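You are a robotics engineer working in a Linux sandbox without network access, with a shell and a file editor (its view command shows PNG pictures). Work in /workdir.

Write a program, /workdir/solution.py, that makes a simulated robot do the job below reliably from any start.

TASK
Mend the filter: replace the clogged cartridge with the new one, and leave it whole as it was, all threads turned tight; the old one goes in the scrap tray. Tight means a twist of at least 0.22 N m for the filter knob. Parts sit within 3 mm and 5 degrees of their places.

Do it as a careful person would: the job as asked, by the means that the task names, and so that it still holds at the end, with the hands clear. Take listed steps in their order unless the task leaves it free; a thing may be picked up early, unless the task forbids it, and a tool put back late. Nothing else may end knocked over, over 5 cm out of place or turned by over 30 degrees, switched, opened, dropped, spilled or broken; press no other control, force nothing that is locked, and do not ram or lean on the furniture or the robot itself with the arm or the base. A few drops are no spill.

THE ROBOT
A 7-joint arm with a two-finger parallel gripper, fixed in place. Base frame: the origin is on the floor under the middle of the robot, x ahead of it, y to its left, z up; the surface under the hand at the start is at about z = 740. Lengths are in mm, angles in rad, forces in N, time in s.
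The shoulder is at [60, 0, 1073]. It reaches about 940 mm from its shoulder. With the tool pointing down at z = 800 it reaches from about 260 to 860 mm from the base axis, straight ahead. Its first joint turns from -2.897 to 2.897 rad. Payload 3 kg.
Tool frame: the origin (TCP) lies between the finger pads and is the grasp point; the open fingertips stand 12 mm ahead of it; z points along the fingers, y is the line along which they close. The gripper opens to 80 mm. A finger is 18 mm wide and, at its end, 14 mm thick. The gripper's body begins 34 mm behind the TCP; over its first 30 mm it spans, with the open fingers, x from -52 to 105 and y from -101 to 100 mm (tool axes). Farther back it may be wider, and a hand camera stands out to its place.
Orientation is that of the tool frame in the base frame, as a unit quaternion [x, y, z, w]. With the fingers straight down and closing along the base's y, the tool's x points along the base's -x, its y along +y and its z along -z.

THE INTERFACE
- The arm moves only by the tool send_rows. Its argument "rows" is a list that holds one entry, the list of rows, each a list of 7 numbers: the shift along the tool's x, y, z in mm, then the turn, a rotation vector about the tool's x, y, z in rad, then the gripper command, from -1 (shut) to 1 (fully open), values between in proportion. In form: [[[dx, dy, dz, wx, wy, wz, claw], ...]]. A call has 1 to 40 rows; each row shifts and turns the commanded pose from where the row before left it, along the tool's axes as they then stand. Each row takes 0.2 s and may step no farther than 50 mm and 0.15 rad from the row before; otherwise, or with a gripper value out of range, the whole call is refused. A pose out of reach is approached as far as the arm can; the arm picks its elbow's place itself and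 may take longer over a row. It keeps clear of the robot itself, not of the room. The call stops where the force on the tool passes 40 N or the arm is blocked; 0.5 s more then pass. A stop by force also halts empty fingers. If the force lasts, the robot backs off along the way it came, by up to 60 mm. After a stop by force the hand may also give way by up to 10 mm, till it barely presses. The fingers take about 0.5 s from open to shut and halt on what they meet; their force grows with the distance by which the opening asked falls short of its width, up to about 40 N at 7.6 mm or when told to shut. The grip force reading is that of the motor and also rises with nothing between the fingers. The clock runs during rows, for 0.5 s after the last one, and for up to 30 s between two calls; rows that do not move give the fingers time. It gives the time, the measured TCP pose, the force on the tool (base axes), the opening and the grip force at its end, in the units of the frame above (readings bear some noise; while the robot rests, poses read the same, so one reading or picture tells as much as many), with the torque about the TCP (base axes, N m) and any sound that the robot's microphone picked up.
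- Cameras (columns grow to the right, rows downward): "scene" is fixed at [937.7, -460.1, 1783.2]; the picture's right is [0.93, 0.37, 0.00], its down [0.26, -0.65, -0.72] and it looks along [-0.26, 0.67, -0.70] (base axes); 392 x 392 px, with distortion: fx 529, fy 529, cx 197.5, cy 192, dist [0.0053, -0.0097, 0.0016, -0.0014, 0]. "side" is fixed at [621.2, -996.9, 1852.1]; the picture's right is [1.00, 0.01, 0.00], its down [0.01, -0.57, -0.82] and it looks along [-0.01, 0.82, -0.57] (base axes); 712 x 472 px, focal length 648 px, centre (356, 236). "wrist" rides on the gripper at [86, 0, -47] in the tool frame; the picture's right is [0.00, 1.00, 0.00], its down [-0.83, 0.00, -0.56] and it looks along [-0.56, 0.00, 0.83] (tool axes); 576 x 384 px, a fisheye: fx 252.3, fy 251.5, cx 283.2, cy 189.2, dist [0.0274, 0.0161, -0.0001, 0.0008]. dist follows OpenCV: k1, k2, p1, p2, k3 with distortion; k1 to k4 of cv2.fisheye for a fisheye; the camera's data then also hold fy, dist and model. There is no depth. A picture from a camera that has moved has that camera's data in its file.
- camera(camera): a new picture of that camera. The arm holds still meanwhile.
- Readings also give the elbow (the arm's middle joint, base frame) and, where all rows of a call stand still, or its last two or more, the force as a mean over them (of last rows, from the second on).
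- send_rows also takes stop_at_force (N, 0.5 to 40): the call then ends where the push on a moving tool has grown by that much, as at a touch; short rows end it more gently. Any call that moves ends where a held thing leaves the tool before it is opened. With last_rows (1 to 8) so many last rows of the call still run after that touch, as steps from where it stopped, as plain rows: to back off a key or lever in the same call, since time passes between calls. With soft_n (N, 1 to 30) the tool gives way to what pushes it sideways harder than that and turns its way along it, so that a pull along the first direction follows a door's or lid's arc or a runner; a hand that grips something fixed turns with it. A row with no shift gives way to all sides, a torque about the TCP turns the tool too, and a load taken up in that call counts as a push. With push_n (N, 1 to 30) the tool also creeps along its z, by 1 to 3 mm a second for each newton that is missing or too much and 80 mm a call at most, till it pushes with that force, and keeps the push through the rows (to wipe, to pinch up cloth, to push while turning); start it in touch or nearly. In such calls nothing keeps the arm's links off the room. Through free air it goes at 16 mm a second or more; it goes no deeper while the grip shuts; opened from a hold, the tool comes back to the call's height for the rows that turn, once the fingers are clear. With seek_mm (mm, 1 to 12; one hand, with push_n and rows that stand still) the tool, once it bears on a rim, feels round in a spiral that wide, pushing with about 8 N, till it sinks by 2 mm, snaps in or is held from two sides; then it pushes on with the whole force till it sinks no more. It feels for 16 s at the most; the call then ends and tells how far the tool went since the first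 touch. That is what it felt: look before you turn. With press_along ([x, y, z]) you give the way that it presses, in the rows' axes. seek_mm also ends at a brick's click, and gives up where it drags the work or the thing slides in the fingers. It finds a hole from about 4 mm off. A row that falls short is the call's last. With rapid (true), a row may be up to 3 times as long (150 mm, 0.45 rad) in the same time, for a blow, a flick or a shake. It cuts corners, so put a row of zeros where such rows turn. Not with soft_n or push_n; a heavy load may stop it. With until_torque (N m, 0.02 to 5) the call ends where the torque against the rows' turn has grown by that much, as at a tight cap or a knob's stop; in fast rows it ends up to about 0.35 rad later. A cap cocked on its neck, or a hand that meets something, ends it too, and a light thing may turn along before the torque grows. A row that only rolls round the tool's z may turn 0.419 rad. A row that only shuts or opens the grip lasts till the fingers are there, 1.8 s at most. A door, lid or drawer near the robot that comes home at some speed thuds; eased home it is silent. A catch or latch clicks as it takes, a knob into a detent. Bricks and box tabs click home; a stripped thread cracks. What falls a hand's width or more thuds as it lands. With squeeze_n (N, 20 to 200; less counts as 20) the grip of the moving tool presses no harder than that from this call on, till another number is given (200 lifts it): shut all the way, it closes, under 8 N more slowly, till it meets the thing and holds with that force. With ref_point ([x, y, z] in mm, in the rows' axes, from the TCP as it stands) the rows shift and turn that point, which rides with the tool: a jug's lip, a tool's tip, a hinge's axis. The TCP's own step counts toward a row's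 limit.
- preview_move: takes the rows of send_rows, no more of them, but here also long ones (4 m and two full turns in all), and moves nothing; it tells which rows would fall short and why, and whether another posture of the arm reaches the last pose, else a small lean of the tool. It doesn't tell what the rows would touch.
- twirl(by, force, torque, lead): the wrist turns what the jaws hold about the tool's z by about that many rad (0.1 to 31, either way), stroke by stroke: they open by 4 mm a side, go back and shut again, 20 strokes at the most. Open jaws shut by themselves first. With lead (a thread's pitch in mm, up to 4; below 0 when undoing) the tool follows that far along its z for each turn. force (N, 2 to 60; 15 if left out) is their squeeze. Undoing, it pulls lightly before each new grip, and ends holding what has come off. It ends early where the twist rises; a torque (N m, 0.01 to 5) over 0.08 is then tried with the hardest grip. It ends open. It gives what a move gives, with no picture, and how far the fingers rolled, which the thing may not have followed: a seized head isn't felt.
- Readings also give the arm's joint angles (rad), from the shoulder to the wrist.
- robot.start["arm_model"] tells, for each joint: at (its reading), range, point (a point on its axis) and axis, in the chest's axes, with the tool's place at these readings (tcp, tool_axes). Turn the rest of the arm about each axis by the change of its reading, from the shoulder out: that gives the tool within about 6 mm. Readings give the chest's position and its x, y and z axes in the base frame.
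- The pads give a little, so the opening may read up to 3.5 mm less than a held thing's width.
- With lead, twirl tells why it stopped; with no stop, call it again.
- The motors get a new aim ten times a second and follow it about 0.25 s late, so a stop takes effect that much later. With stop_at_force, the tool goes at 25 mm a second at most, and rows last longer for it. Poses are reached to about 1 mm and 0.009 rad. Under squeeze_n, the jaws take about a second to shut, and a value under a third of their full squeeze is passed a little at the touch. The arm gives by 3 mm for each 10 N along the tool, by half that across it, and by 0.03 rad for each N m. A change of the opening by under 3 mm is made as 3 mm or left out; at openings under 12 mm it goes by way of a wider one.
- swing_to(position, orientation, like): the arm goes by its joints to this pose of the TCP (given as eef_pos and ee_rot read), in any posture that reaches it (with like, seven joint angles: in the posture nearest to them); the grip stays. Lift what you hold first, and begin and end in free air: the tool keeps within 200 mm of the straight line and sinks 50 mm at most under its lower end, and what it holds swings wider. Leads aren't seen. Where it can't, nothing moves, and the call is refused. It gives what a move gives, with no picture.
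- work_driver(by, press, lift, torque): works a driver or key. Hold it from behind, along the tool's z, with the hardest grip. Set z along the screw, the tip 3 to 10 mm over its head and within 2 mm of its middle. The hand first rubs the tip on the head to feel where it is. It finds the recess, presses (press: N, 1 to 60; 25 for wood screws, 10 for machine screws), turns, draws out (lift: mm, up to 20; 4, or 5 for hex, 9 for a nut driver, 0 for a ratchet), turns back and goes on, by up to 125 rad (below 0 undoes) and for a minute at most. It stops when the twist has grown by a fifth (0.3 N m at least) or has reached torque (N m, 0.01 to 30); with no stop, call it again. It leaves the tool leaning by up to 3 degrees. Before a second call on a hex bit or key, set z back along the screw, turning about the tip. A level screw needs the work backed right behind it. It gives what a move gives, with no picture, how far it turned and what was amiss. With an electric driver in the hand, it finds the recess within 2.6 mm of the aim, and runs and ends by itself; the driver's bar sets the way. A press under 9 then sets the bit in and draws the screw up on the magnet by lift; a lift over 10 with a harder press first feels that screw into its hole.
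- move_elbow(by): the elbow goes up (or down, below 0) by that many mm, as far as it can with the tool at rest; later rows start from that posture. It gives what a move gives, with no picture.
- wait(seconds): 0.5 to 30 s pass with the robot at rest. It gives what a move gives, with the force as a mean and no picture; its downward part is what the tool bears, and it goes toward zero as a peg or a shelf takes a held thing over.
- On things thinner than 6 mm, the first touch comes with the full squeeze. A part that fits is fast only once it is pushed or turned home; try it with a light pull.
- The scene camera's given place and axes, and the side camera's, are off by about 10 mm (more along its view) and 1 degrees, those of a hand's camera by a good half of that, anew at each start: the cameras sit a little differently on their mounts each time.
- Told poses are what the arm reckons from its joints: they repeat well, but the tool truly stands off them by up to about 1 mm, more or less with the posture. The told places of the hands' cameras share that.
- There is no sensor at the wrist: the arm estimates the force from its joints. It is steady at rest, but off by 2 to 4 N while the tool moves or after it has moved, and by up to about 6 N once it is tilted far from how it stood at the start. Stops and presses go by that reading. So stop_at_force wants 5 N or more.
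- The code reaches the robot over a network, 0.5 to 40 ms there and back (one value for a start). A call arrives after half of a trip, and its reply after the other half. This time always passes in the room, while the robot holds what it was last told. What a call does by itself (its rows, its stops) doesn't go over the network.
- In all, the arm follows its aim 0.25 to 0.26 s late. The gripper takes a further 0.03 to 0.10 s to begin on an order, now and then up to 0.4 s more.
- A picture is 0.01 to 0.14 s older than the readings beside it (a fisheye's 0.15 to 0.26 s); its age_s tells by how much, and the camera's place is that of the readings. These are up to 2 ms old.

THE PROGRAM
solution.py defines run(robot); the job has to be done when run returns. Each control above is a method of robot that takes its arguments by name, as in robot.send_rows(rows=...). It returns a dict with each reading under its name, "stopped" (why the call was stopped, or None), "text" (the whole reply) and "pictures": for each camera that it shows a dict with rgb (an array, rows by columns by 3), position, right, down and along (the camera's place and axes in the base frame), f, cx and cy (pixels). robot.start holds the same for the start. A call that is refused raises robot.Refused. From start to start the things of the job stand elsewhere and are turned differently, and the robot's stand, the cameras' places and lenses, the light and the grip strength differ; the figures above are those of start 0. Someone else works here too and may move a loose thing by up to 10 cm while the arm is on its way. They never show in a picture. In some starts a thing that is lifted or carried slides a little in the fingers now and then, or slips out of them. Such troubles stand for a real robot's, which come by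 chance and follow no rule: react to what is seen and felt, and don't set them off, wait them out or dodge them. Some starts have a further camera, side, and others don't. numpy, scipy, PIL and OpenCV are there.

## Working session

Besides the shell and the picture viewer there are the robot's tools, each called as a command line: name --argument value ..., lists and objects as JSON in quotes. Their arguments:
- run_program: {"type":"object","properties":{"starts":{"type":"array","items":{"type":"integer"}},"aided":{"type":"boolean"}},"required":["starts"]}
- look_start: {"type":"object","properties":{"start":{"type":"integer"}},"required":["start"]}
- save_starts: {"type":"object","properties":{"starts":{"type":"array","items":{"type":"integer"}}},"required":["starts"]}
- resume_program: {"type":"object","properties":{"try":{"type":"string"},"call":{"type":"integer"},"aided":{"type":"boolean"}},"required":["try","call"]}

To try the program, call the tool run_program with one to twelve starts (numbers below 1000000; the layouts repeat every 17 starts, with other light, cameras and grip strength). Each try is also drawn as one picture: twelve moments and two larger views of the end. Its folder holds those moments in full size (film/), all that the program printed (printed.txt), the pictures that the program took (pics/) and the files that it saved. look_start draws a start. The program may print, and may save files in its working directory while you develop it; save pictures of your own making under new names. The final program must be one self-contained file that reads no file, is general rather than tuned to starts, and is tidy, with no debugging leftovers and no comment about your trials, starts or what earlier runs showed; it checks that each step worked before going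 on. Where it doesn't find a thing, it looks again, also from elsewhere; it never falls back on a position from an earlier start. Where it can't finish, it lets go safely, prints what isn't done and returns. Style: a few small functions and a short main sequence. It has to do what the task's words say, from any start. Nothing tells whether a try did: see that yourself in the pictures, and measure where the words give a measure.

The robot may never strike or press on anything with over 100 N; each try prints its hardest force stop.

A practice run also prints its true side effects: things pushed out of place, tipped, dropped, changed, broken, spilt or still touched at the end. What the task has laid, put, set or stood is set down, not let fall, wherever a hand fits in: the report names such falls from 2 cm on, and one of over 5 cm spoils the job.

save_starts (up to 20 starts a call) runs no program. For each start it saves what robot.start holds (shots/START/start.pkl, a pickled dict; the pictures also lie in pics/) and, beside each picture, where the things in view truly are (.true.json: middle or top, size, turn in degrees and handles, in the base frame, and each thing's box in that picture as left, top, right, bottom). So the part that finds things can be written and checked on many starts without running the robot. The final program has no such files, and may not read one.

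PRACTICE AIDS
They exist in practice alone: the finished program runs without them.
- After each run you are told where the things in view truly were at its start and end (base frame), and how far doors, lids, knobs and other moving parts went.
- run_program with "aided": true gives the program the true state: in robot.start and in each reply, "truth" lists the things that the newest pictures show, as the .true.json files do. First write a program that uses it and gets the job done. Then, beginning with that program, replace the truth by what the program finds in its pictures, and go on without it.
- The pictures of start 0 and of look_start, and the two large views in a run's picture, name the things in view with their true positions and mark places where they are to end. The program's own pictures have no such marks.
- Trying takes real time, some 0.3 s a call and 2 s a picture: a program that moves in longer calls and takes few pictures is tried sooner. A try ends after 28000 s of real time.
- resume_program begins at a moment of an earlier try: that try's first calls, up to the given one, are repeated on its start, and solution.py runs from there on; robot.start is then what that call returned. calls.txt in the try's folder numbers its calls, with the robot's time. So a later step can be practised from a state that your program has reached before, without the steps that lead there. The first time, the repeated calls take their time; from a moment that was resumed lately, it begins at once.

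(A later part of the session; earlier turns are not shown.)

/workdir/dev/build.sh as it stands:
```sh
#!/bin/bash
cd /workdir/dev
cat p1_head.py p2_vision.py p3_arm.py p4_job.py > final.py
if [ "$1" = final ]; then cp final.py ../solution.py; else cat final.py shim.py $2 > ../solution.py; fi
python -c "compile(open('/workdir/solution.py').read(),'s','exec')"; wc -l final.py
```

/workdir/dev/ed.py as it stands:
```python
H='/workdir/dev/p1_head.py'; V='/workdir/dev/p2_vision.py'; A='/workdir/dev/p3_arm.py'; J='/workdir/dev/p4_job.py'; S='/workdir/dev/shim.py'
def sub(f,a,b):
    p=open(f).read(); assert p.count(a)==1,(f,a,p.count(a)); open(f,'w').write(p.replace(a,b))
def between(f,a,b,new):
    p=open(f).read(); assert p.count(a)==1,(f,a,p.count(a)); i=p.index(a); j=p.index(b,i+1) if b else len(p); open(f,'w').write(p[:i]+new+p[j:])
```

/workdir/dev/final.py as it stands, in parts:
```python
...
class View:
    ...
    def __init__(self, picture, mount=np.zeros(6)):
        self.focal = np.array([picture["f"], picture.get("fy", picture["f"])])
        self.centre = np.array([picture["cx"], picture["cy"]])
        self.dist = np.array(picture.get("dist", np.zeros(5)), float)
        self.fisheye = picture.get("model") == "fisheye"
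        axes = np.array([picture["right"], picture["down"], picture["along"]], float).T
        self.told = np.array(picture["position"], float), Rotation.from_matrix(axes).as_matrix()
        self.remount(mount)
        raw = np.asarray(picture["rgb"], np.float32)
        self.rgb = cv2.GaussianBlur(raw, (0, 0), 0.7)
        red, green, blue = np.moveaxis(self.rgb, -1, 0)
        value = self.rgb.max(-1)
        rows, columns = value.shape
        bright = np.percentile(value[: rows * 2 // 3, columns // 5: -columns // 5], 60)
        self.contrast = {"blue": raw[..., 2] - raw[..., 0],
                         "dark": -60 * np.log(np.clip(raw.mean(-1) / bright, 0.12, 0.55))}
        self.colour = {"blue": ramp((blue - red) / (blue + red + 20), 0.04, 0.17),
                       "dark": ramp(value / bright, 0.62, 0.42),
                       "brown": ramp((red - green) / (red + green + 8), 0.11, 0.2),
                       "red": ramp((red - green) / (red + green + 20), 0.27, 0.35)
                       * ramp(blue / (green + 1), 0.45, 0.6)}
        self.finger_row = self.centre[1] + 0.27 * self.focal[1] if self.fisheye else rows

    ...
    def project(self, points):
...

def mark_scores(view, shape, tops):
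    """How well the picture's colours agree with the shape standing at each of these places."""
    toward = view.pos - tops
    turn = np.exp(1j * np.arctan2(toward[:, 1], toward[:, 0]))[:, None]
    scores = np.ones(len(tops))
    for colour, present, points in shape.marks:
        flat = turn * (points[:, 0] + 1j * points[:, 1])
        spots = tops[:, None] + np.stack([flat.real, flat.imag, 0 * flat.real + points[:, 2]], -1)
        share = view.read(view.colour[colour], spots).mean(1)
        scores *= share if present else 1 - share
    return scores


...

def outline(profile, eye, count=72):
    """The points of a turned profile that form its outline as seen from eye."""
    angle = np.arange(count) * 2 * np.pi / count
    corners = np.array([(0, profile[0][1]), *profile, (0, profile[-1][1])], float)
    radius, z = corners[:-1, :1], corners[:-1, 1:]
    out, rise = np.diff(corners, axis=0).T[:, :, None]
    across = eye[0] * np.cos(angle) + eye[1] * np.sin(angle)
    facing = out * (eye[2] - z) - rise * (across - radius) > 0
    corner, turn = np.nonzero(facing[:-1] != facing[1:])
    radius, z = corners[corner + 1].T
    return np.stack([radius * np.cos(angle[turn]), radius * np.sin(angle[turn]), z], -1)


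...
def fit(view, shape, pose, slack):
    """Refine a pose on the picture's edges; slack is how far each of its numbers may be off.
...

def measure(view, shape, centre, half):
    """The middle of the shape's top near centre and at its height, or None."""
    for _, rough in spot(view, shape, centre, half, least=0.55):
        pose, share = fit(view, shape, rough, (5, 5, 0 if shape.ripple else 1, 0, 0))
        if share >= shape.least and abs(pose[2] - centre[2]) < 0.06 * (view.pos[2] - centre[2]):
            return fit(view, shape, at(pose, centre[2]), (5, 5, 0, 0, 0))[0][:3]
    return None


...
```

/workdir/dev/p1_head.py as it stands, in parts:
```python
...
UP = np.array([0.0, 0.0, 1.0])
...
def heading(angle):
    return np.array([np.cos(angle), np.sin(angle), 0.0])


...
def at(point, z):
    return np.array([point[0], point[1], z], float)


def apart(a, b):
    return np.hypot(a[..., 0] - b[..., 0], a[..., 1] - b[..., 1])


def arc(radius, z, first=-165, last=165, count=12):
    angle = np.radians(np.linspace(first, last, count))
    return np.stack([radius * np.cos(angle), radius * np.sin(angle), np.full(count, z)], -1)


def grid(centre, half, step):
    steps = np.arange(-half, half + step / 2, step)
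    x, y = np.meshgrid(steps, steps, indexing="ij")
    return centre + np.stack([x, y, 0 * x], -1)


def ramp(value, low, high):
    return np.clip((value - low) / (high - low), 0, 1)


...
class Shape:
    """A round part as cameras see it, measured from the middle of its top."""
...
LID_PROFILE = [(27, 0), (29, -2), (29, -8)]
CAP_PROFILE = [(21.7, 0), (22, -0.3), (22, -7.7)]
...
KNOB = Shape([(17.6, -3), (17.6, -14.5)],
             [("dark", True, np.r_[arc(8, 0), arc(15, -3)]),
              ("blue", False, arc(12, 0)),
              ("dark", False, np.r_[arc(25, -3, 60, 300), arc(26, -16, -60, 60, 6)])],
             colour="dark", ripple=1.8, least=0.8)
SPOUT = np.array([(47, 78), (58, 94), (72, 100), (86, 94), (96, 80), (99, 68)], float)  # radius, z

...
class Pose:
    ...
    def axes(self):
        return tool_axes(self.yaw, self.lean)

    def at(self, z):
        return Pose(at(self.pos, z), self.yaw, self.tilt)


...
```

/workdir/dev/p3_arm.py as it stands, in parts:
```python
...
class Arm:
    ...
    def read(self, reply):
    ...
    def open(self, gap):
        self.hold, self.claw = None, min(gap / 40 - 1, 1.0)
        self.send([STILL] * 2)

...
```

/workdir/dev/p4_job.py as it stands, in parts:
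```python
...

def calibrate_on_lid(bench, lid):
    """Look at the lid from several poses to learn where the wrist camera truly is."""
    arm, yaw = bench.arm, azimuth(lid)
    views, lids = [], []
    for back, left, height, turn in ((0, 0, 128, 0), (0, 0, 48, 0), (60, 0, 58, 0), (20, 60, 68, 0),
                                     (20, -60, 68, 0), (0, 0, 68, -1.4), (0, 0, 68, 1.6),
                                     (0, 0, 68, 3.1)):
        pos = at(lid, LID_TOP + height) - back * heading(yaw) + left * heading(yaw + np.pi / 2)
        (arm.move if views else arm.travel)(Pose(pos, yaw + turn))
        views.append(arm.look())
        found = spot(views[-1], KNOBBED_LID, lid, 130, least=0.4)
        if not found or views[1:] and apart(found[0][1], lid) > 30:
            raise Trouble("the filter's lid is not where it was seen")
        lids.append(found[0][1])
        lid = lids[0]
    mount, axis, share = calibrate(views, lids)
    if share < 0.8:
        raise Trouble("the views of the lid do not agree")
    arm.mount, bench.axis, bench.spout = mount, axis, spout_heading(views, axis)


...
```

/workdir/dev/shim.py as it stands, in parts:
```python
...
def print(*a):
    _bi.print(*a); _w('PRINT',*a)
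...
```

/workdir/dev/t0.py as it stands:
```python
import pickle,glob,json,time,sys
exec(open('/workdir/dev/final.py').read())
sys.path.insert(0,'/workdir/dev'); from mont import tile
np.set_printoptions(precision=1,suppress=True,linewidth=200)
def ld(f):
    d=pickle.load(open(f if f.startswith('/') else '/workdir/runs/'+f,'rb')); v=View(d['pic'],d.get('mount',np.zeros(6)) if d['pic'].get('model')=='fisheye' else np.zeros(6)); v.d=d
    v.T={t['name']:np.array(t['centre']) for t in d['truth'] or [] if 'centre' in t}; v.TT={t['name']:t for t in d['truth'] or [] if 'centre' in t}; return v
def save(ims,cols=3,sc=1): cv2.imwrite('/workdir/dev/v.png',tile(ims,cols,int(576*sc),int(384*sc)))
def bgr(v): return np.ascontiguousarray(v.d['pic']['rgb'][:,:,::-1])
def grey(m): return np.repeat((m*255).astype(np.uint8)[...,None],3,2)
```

View /workdir/dev/v.png

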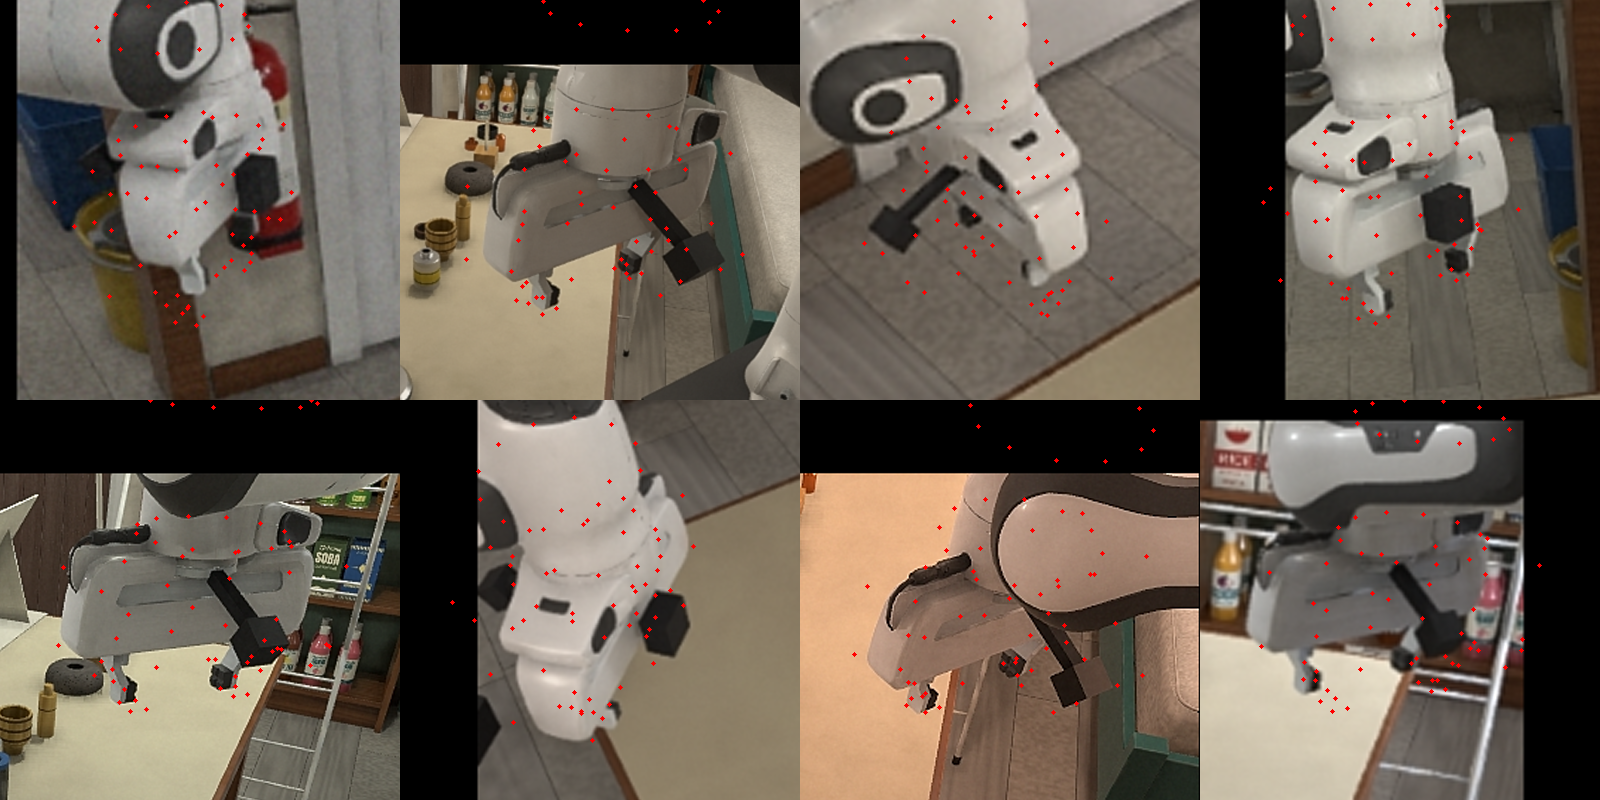

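```bash
cd /workdir/dev; cat > e2.py <<'E'
from ed import *
sub(H,'''def ramp(value''','''def area(centre, half):
    return grid(centre, half, 2.0 if half < 350 else 4.0).reshape(-1, 3)


def ramp(value''')
sub(H,'''def grid(centre''','''def band(radius, *heights):
    return np.concatenate([arc(radius, z, -70, 70, 7) for z in heights])


def flanks(radius, *heights):
    return np.concatenate([arc(radius, z, -90, 90, 2) for z in heights])


def grid(centre''')
sub(H,'''SPOUT = np.array''','''LYING_MARKS = [("blue", True, band(22, -2, -5)), ("blue", True, band(22, -93, -96)),
               ("blue", False, band(21, -12, -86)), ("blue", False, flanks(26, -4, -94))]
LYING_OLD = Shape(CAP_PROFILE, LYING_MARKS + [("brown", True, band(21, -30, -68))])
LYING_NEW = Shape(CAP_PROFILE, LYING_MARKS + [("brown", False, band(21, -30, -68))])
LYING_HOUSING = Shape(LID_PROFILE, [
    ("blue", True, band(29, -2.5, -5)), ("blue", False, flanks(33, -2, -6)),
    ("teal", True, flanks(22, -45, -70, -95)), ("teal", False, flanks(32, -45, -70, -95)),
    ("blue", False, band(28, -35))])
LYING_KNOB = Shape(KNOB.profile, [
    ("dark", True, band(15, -5, -12)), ("dark", True, band(8, -19)),
    ("dark", False, flanks(17, -21, 2)), ("dark", False, flanks(24, -6, -12)),
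    ("dark", False, flanks(5, 6, -28))], colour="dark")
SPOUT = np.array''')
sub(V,'''        self.contrast = {''','''        cool = (green - red) / (green + red + 8)
        self.contrast = {''')
sub(V,'''                       "brown": ramp((red - green) / (red + green + 8), 0.11, 0.2),
''','''                       "brown": ramp(-cool, 0.11, 0.2),
                       "teal": ramp(cool - np.median(cool[centre]), 0.02, 0.045),
''')
sub(V,'''        bright = np.percentile(value[: rows * 2 // 3, columns // 5: -columns // 5], 60)
''','''        centre = np.s_[: rows * 2 // 3, columns // 5: -columns // 5]
        bright = np.percentile(value[centre], 60)
''')
between(V,'def mark_scores','def outline','''def mark_scores(view, shape, tops, up=UP):
    """How well the picture's colours agree with the shape at each of these places."""
    across = np.cross(up, view.pos - tops)
    across /= np.linalg.norm(across, axis=1, keepdims=True) + 1e-9
    frames = np.stack([np.cross(across, up), across, 0 * across + up], 1)
    scores = np.ones(len(tops))
    for colour, present, points in shape.marks:
        live = scores > 0.1
        share = view.read(view.colour[colour], tops[live, None] + points @ frames[live]).mean(1)
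        scores[live] *= share if present else 1 - share
    return scores


def likely(view, shape, tops):
    """Those places near which the picture has the shape's colour at all."""
    size = int(2 * shape.profile[-1][0] * view.focal[0] / max(view.pos[2] - tops[0, 2], 40)) + 3
    nearby = cv2.dilate(view.colour[shape.colour], np.ones((size, size), np.uint8))
    if shape.colour == "dark":     # the finger pads are dark too
        nearby[int(view.finger_row - size / 4):] = 0
    return tops[view.read(nearby, tops) > 0.6]


def spot(view, shape, tops, least=0.25):
    """The best few of these places for the top of the upright shape, as (score, place)."""
    tops = likely(view, shape, tops)
    scores = mark_scores(view, shape, tops)
    found = []
    while len(found) < 4 and len(scores) and scores.max() > least:
        best = tops[scores.argmax()]
        found.append((scores.max(), best))
        scores[apart(tops, best) < 25] = 0
    return found


def spot_lying(view, shape, tops):
    """The score, the top and the axis that best fit the shape lying on its side."""
    tops, angles = likely(view, shape, tops), np.radians(np.arange(0, 360, 6))
    if not len(tops):
        return 0.0, None, None
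    scores = np.array([mark_scores(view, shape, tops, heading(angle)) for angle in angles])
    turn, place = np.unravel_index(scores.argmax(), scores.shape)
    tops = grid(tops[place], 5, 1.0).reshape(-1, 3)
    angles = angles[turn] + np.radians(np.arange(-20, 21, 1))
    scores = np.array([mark_scores(view, shape, tops, heading(angle)) for angle in angles])
    weights = (scores / scores.max()) ** 12
    weights /= weights.sum()
    return scores.max(), weights.sum(0) @ tops, heading(weights.sum(1) @ angles)


def hole_depth(view, top):
    """How much darker than its rim the darkest spot near top is, from 0 to 1."""
    shade, spots = view.rgb.mean(-1) + 4, grid(top, 5, 1.0).reshape(-1, 1, 3)
    rims = np.percentile(view.read(shade, spots + arc(7.5, 0), 1.0), 20, axis=1)
    return 1 - (view.read(shade, spots + arc(1, 0), 1.0).mean(1) / rims).min()


''')
between(V,'def measure(','def calibrate','''def measure(view, shape, tops):
    """The exact middle of the upright shape's top among these level places, or None."""
    for _, rough in spot(view, shape, tops, least=0.55):
        pose, share = fit(view, shape, rough, (5, 5, 0 if shape.ripple else 1, 0, 0))
        if share >= shape.least and abs(pose[2] - rough[2]) < 0.06 * (view.pos[2] - rough[2]):
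            return fit(view, shape, at(pose, rough[2]), (5, 5, 0, 0, 0))[0][:3]
    return None


''')
E
python e2.py; ./build.sh; cat > t8.py <<'E'
exec(open('/workdir/dev/t0.py').read())
from multiprocessing import Pool
def one(a):
    f,shape,z,L,drop,name=a; v=ld(f); t=time.time()
    s,top,up=spot_lying(v,globals()[shape],area(at(drop,z),300))
    mid=top-up*L/2 if s else None
    return f[14:],round(s,2),mid,s and round(np.degrees(np.arctan2(up[1],up[0])),1),v.T.get(name),v.pos.round(),round(time.time()-t,1)
jobs=[]
for run,n,shape,z,L,drop,name in(('014_start6',125,'LYING_HOUSING',769,108,(898,-103),'clear filter housing'),('014_start23',96,'LYING_NEW',762,98,(741,54),'cartridge'),('014_start19',111,'LYING_NEW',762,98,(648,-558),'cartridge')):
    jobs+=[(f,shape,z,L,drop,name) for f in sorted(glob.glob(f'/workdir/runs/{run}/c[0-9]*.pkl')) if int(f[-7:-4])>n][:6]
with Pool(8) as p:
    for r in p.map(one,jobs): print(*r)
E
python t8.py
```

```text
1046 final.py
014_start6/c129.pkl 0.72 [896.9 -46.  769. ] 89.8 [898. -44. 769.] [ 742.  -85. 1057.] 3.1
014_start6/c131.pkl 0.63 [896.5 -46.2 769. ] 91.0 [898. -44. 769.] [ 642.  -72. 1097.] 3.6
014_start6/c133.pkl 0.7 [897.6 -44.8 769. ] 89.8 [898. -44. 769.] [ 746.   54. 1097.] 2.1
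014_start6/c135.pkl 0.46 [896.3 -47.3 769. ] 92.0 [898. -44. 769.] [ 713. -220. 1097.] 3.4
014_start6/c137.pkl 0.68 [896.4 -45.4 769. ] 90.5 [898. -44. 769.] [ 699.   21. 1097.] 3.8
014_start6/c139.pkl 0.55 [897.2 -46.4 769. ] 90.4 [898. -44. 769.] [ 676. -178. 1097.] 3.2
014_start23/c100.pkl 0.31 [779.2  -0.9 762. ] -49.4 [781.  -2. 761.] [ 654.   42. 1059.] 11.5
014_start23/c102.pkl 0.12 [778.5   0.7 762. ] -49.5 [781.  -2. 761.] [ 486.   29. 1100.] 10.1
014_start23/c104.pkl 0.26 [ 799.7 -246.5  762. ] 59.9 [781.  -2. 761.] [ 625.  187. 1099.] 10.4
014_start23/c106.pkl 0.42 [780.7  -0.8 762. ] -48.2 [781.  -2. 761.] [ 646. -106. 1098.] 9.4
014_start23/c108.pkl 0.12 [ 634.8 -282.9  762. ] 112.8 [781.  -2. 761.] [ 525.  130. 1099.] 10.2
014_start23/c110.pkl 0.2 [777.6  -2.8 762. ] 129.4 [781.  -2. 761.] [ 538.  -66. 1098.] 9.6
014_start19/c115.pkl 0.6 [ 561.8 -570.7  762. ] -165.7 None [ 556. -475. 1056.] 7.2
014_start19/c117.pkl 0.35 [ 561.6 -573.5  762. ] -167.4 None [ 460. -381. 1097.] 7.8
014_start19/c119.pkl 0.4 [ 562.2 -573.2  762. ] -162.7 None [ 594. -359. 1096.] 4.6
014_start19/c121.pkl 0.56 [ 560.1 -569.4  762. ] -166.1 None [ 446. -569. 1096.] 4.3
014_start19/c123.pkl 0.38 [ 562.7 -573.7  762. ] -162.2 None [ 563. -341. 1095.] 3.4
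014_start19/c125.pkl 0.52 [ 559.8 -569.   762. ] -166.3 None [ 422. -486. 1096.] 3.5
```

```bash
cd /workdir/dev; cat >> t0.py <<'E'
def zoomto(v,im,c,h=75,n=300):
    u=v.project(np.array(c,float)); r=np.linalg.norm(v.project(np.array(c,float)+h*v.axes[:,0])-u); k=n/2/r
    return cv2.warpAffine(im,np.array([[k,0,n/2-u[0]*k],[0,k,n/2-u[1]*k]]),(n,n),flags=cv2.INTER_CUBIC)
def sheet(ims,c):
    ims=list(ims)
    while len(ims)%c: ims.append(ims[0]*0)
    cv2.imwrite('/workdir/dev/v.png',np.vstack([np.hstack(ims[i:i+c]) for i in range(0,len(ims),c)]))
def shares(v,shape,top,up):
    return [round(float(mark_scores(v,Shape(shape.profile,[m]),np.array([top],float),up)[0]),2) for m in shape.marks]
E
python - <<'E'
exec(open('t0.py').read())
ims=[]
for f,mid,a,L,sh in(('014_start23/c100.pkl',[780.7,-1.5,762],-49,98,LYING_NEW),('014_start23/c106.pkl',[780.7,-1.5,762],-49,98,LYING_NEW),('014_start19/c115.pkl',[561.8,-570.7,762],-165.7,98,LYING_NEW),('014_start6/c129.pkl',[897.5,-45,769],90,108,LYING_HOUSING),('014_start6/c135.pkl',[897.5,-45,769],90,108,LYING_HOUSING)):
    v=ld(f); up=heading(np.radians(a)); print(shares(v,sh,np.array(mid)+up*L/2,up))
    ims.append([zoomto(v,i,mid) for i in (bgr(v),grey(v.colour['blue']),grey(v.colour['teal' if L>100 else 'brown']))])
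sheet([r[k] for k in range(3) for r in ims],5)
E
```

```text
[0.33, 0.66, 1.0, 1.0, 1.0]
[0.46, 0.72, 1.0, 1.0, 1.0]
[0.67, 0.72, 1.0, 1.0, 1.0]
[0.67, 1.0, 0.97, 1.0, 1.0]
[0.42, 1.0, 0.74, 1.0, 0.99]
```

View /workdir/dev/v.png

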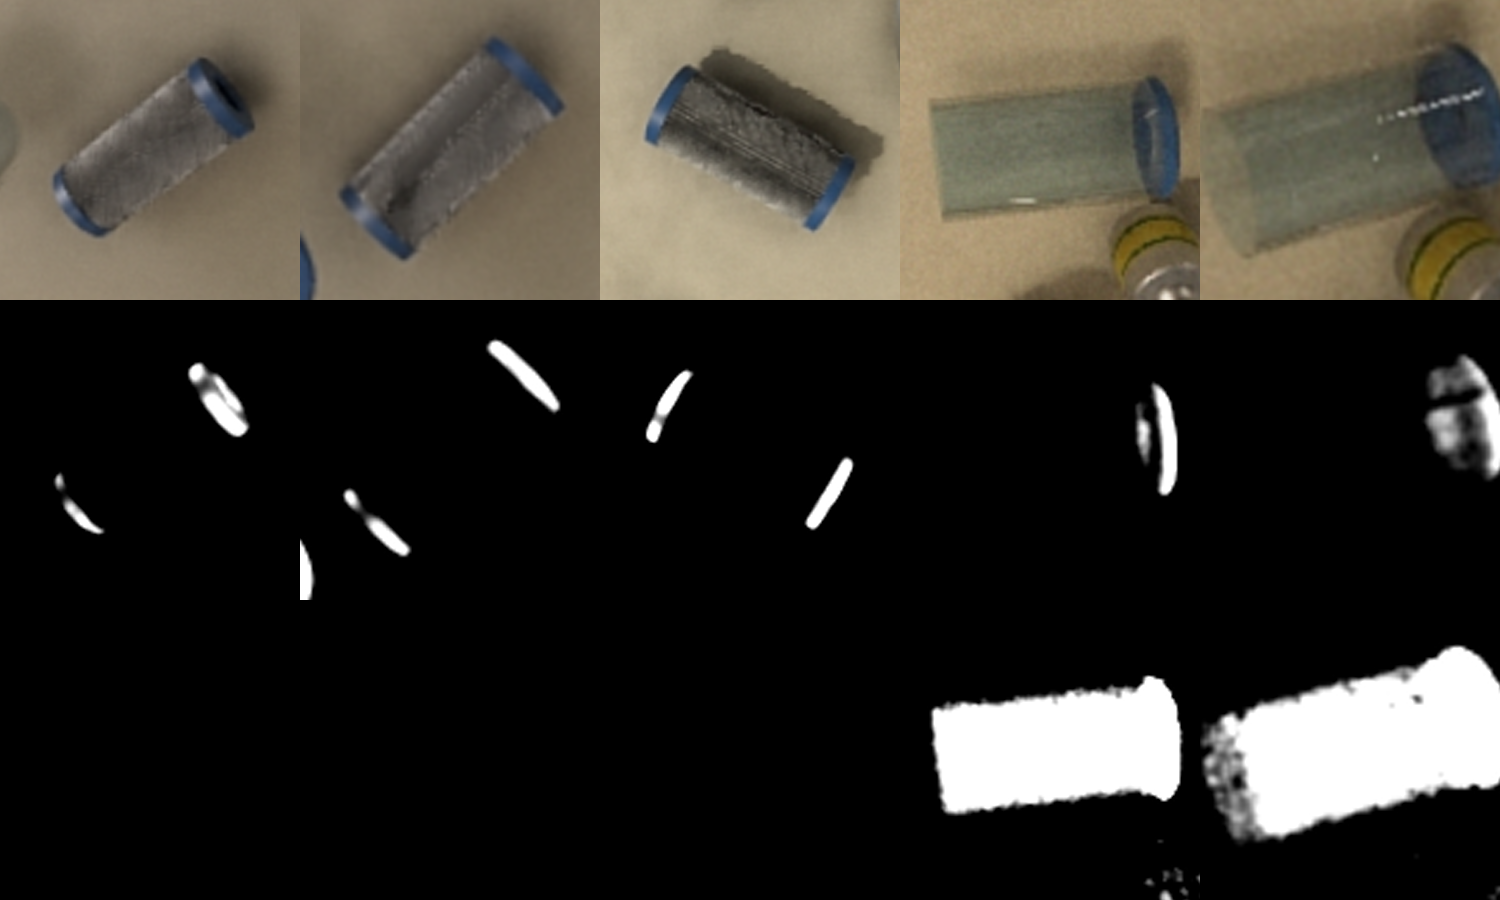

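```bash
cd /workdir/dev; cat > e3.py <<'E'
from ed import *
between(H,'LYING_MARKS =','LYING_KNOB','''LYING_MARKS = [("bluish", True, band(22, -3.5)), ("bluish", True, band(22, -94.5)),
               ("blue", False, band(21, -10, -88)), ("bluish", False, flanks(26, -4, -94)),
               ("teal", False, flanks(27, -30, -68))]
LYING_OLD = Shape(CAP_PROFILE, LYING_MARKS + [("brown", True, band(21, -30, -68))])
LYING_NEW = Shape(CAP_PROFILE, LYING_MARKS + [("brown", False, band(21, -30, -68)),
                                              ("bluish", False, band(21, -30, -68))])
LYING_HOUSING = Shape(LID_PROFILE, [
    ("bluish", True, band(29, -3)), ("bluish", False, flanks(33, -2, -6)),
    ("teal", True, flanks(22, -45, -70, -95)), ("teal", False, flanks(32, -45, -70, -95)),
    ("blue", False, band(28, -35)), ("blue", True, arc(10, -3))])
''')
sub(H,'''    ("blue", False, band(28, -35)), ("blue", True, arc(10, -3))])''','''    ("blue", False, band(28, -35))])''')
sub(V,'''        cool = (green - red) / (green + red + 8)
''','''        cool, cold = (green - red) / (green + red + 8), (blue - red) / (blue + red + 20)
''')
sub(V,'''ramp((blue - red) / (blue + red + 20), 0.04, 0.17),
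''','''ramp(cold, 0.04, 0.17),
                       "bluish": ramp(cold - np.median(cold[centre]), 0.12, 0.22),
''')
sub(V,'np.arange(0, 360, 6))\n    if not len','np.arange(0, 360, 10))\n    if not len')
E
python e3.py; ./build.sh; export OMP_NUM_THREADS=1; python t8.py
```

```text
1049 final.py
014_start6/c129.pkl 0.88 [896.9 -46.7 769. ] 90.5 [898. -44. 769.] [ 742.  -85. 1057.] 1.0
014_start6/c131.pkl 0.82 [896.9 -47.1 769. ] 90.1 [898. -44. 769.] [ 642.  -72. 1097.] 1.1
014_start6/c133.pkl 0.84 [897.4 -45.8 769. ] 90.1 [898. -44. 769.] [ 746.   54. 1097.] 0.7
014_start6/c135.pkl 0.62 [896.5 -47.7 769. ] 90.6 [898. -44. 769.] [ 713. -220. 1097.] 1.0
014_start6/c137.pkl 0.84 [896.8 -46.5 769. ] 90.0 [898. -44. 769.] [ 699.   21. 1097.] 1.6
014_start6/c139.pkl 0.78 [897.4 -46.7 769. ] 89.6 [898. -44. 769.] [ 676. -178. 1097.] 1.2
014_start23/c100.pkl 0.61 [780.4  -0.8 762. ] 131.3 [781.  -2. 761.] [ 654.   42. 1059.] 3.9
014_start23/c102.pkl 0.39 [777.7  -0.6 762. ] 131.5 [781.  -2. 761.] [ 486.   29. 1100.] 3.5
014_start23/c104.pkl 0.58 [ 808.8 -252.3  762. ] 71.2 [781.  -2. 761.] [ 625.  187. 1099.] 3.5
014_start23/c106.pkl 0.73 [780.   -1.5 762. ] -49.1 [781.  -2. 761.] [ 646. -106. 1098.] 2.7
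014_start23/c108.pkl 0.35 [778.    0.2 762. ] 130.6 [781.  -2. 761.] [ 525.  130. 1099.] 3.1
014_start23/c110.pkl 0.5 [779.6  -1.3 762. ] -47.9 [781.  -2. 761.] [ 538.  -66. 1098.] 2.9
014_start19/c115.pkl 0.75 [ 561.7 -571.   762. ] 13.7 None [ 556. -475. 1056.] 2.3
014_start19/c117.pkl 0.66 [ 560.4 -569.3  762. ] -167.7 None [ 460. -381. 1097.] 2.4
014_start19/c119.pkl 0.69 [ 561.2 -569.1  762. ] -166.8 None [ 594. -359. 1096.] 1.2
014_start19/c121.pkl 0.74 [ 560.6 -569.3  762. ] -166.5 None [ 446. -569. 1096.] 1.4
014_start19/c123.pkl 0.68 [ 561.5 -568.8  762. ] 16.6 None [ 563. -341. 1095.] 1.0
014_start19/c125.pkl 0.68 [ 560.5 -569.4  762. ] -167.0 None [ 422. -486. 1096.] 1.1
```

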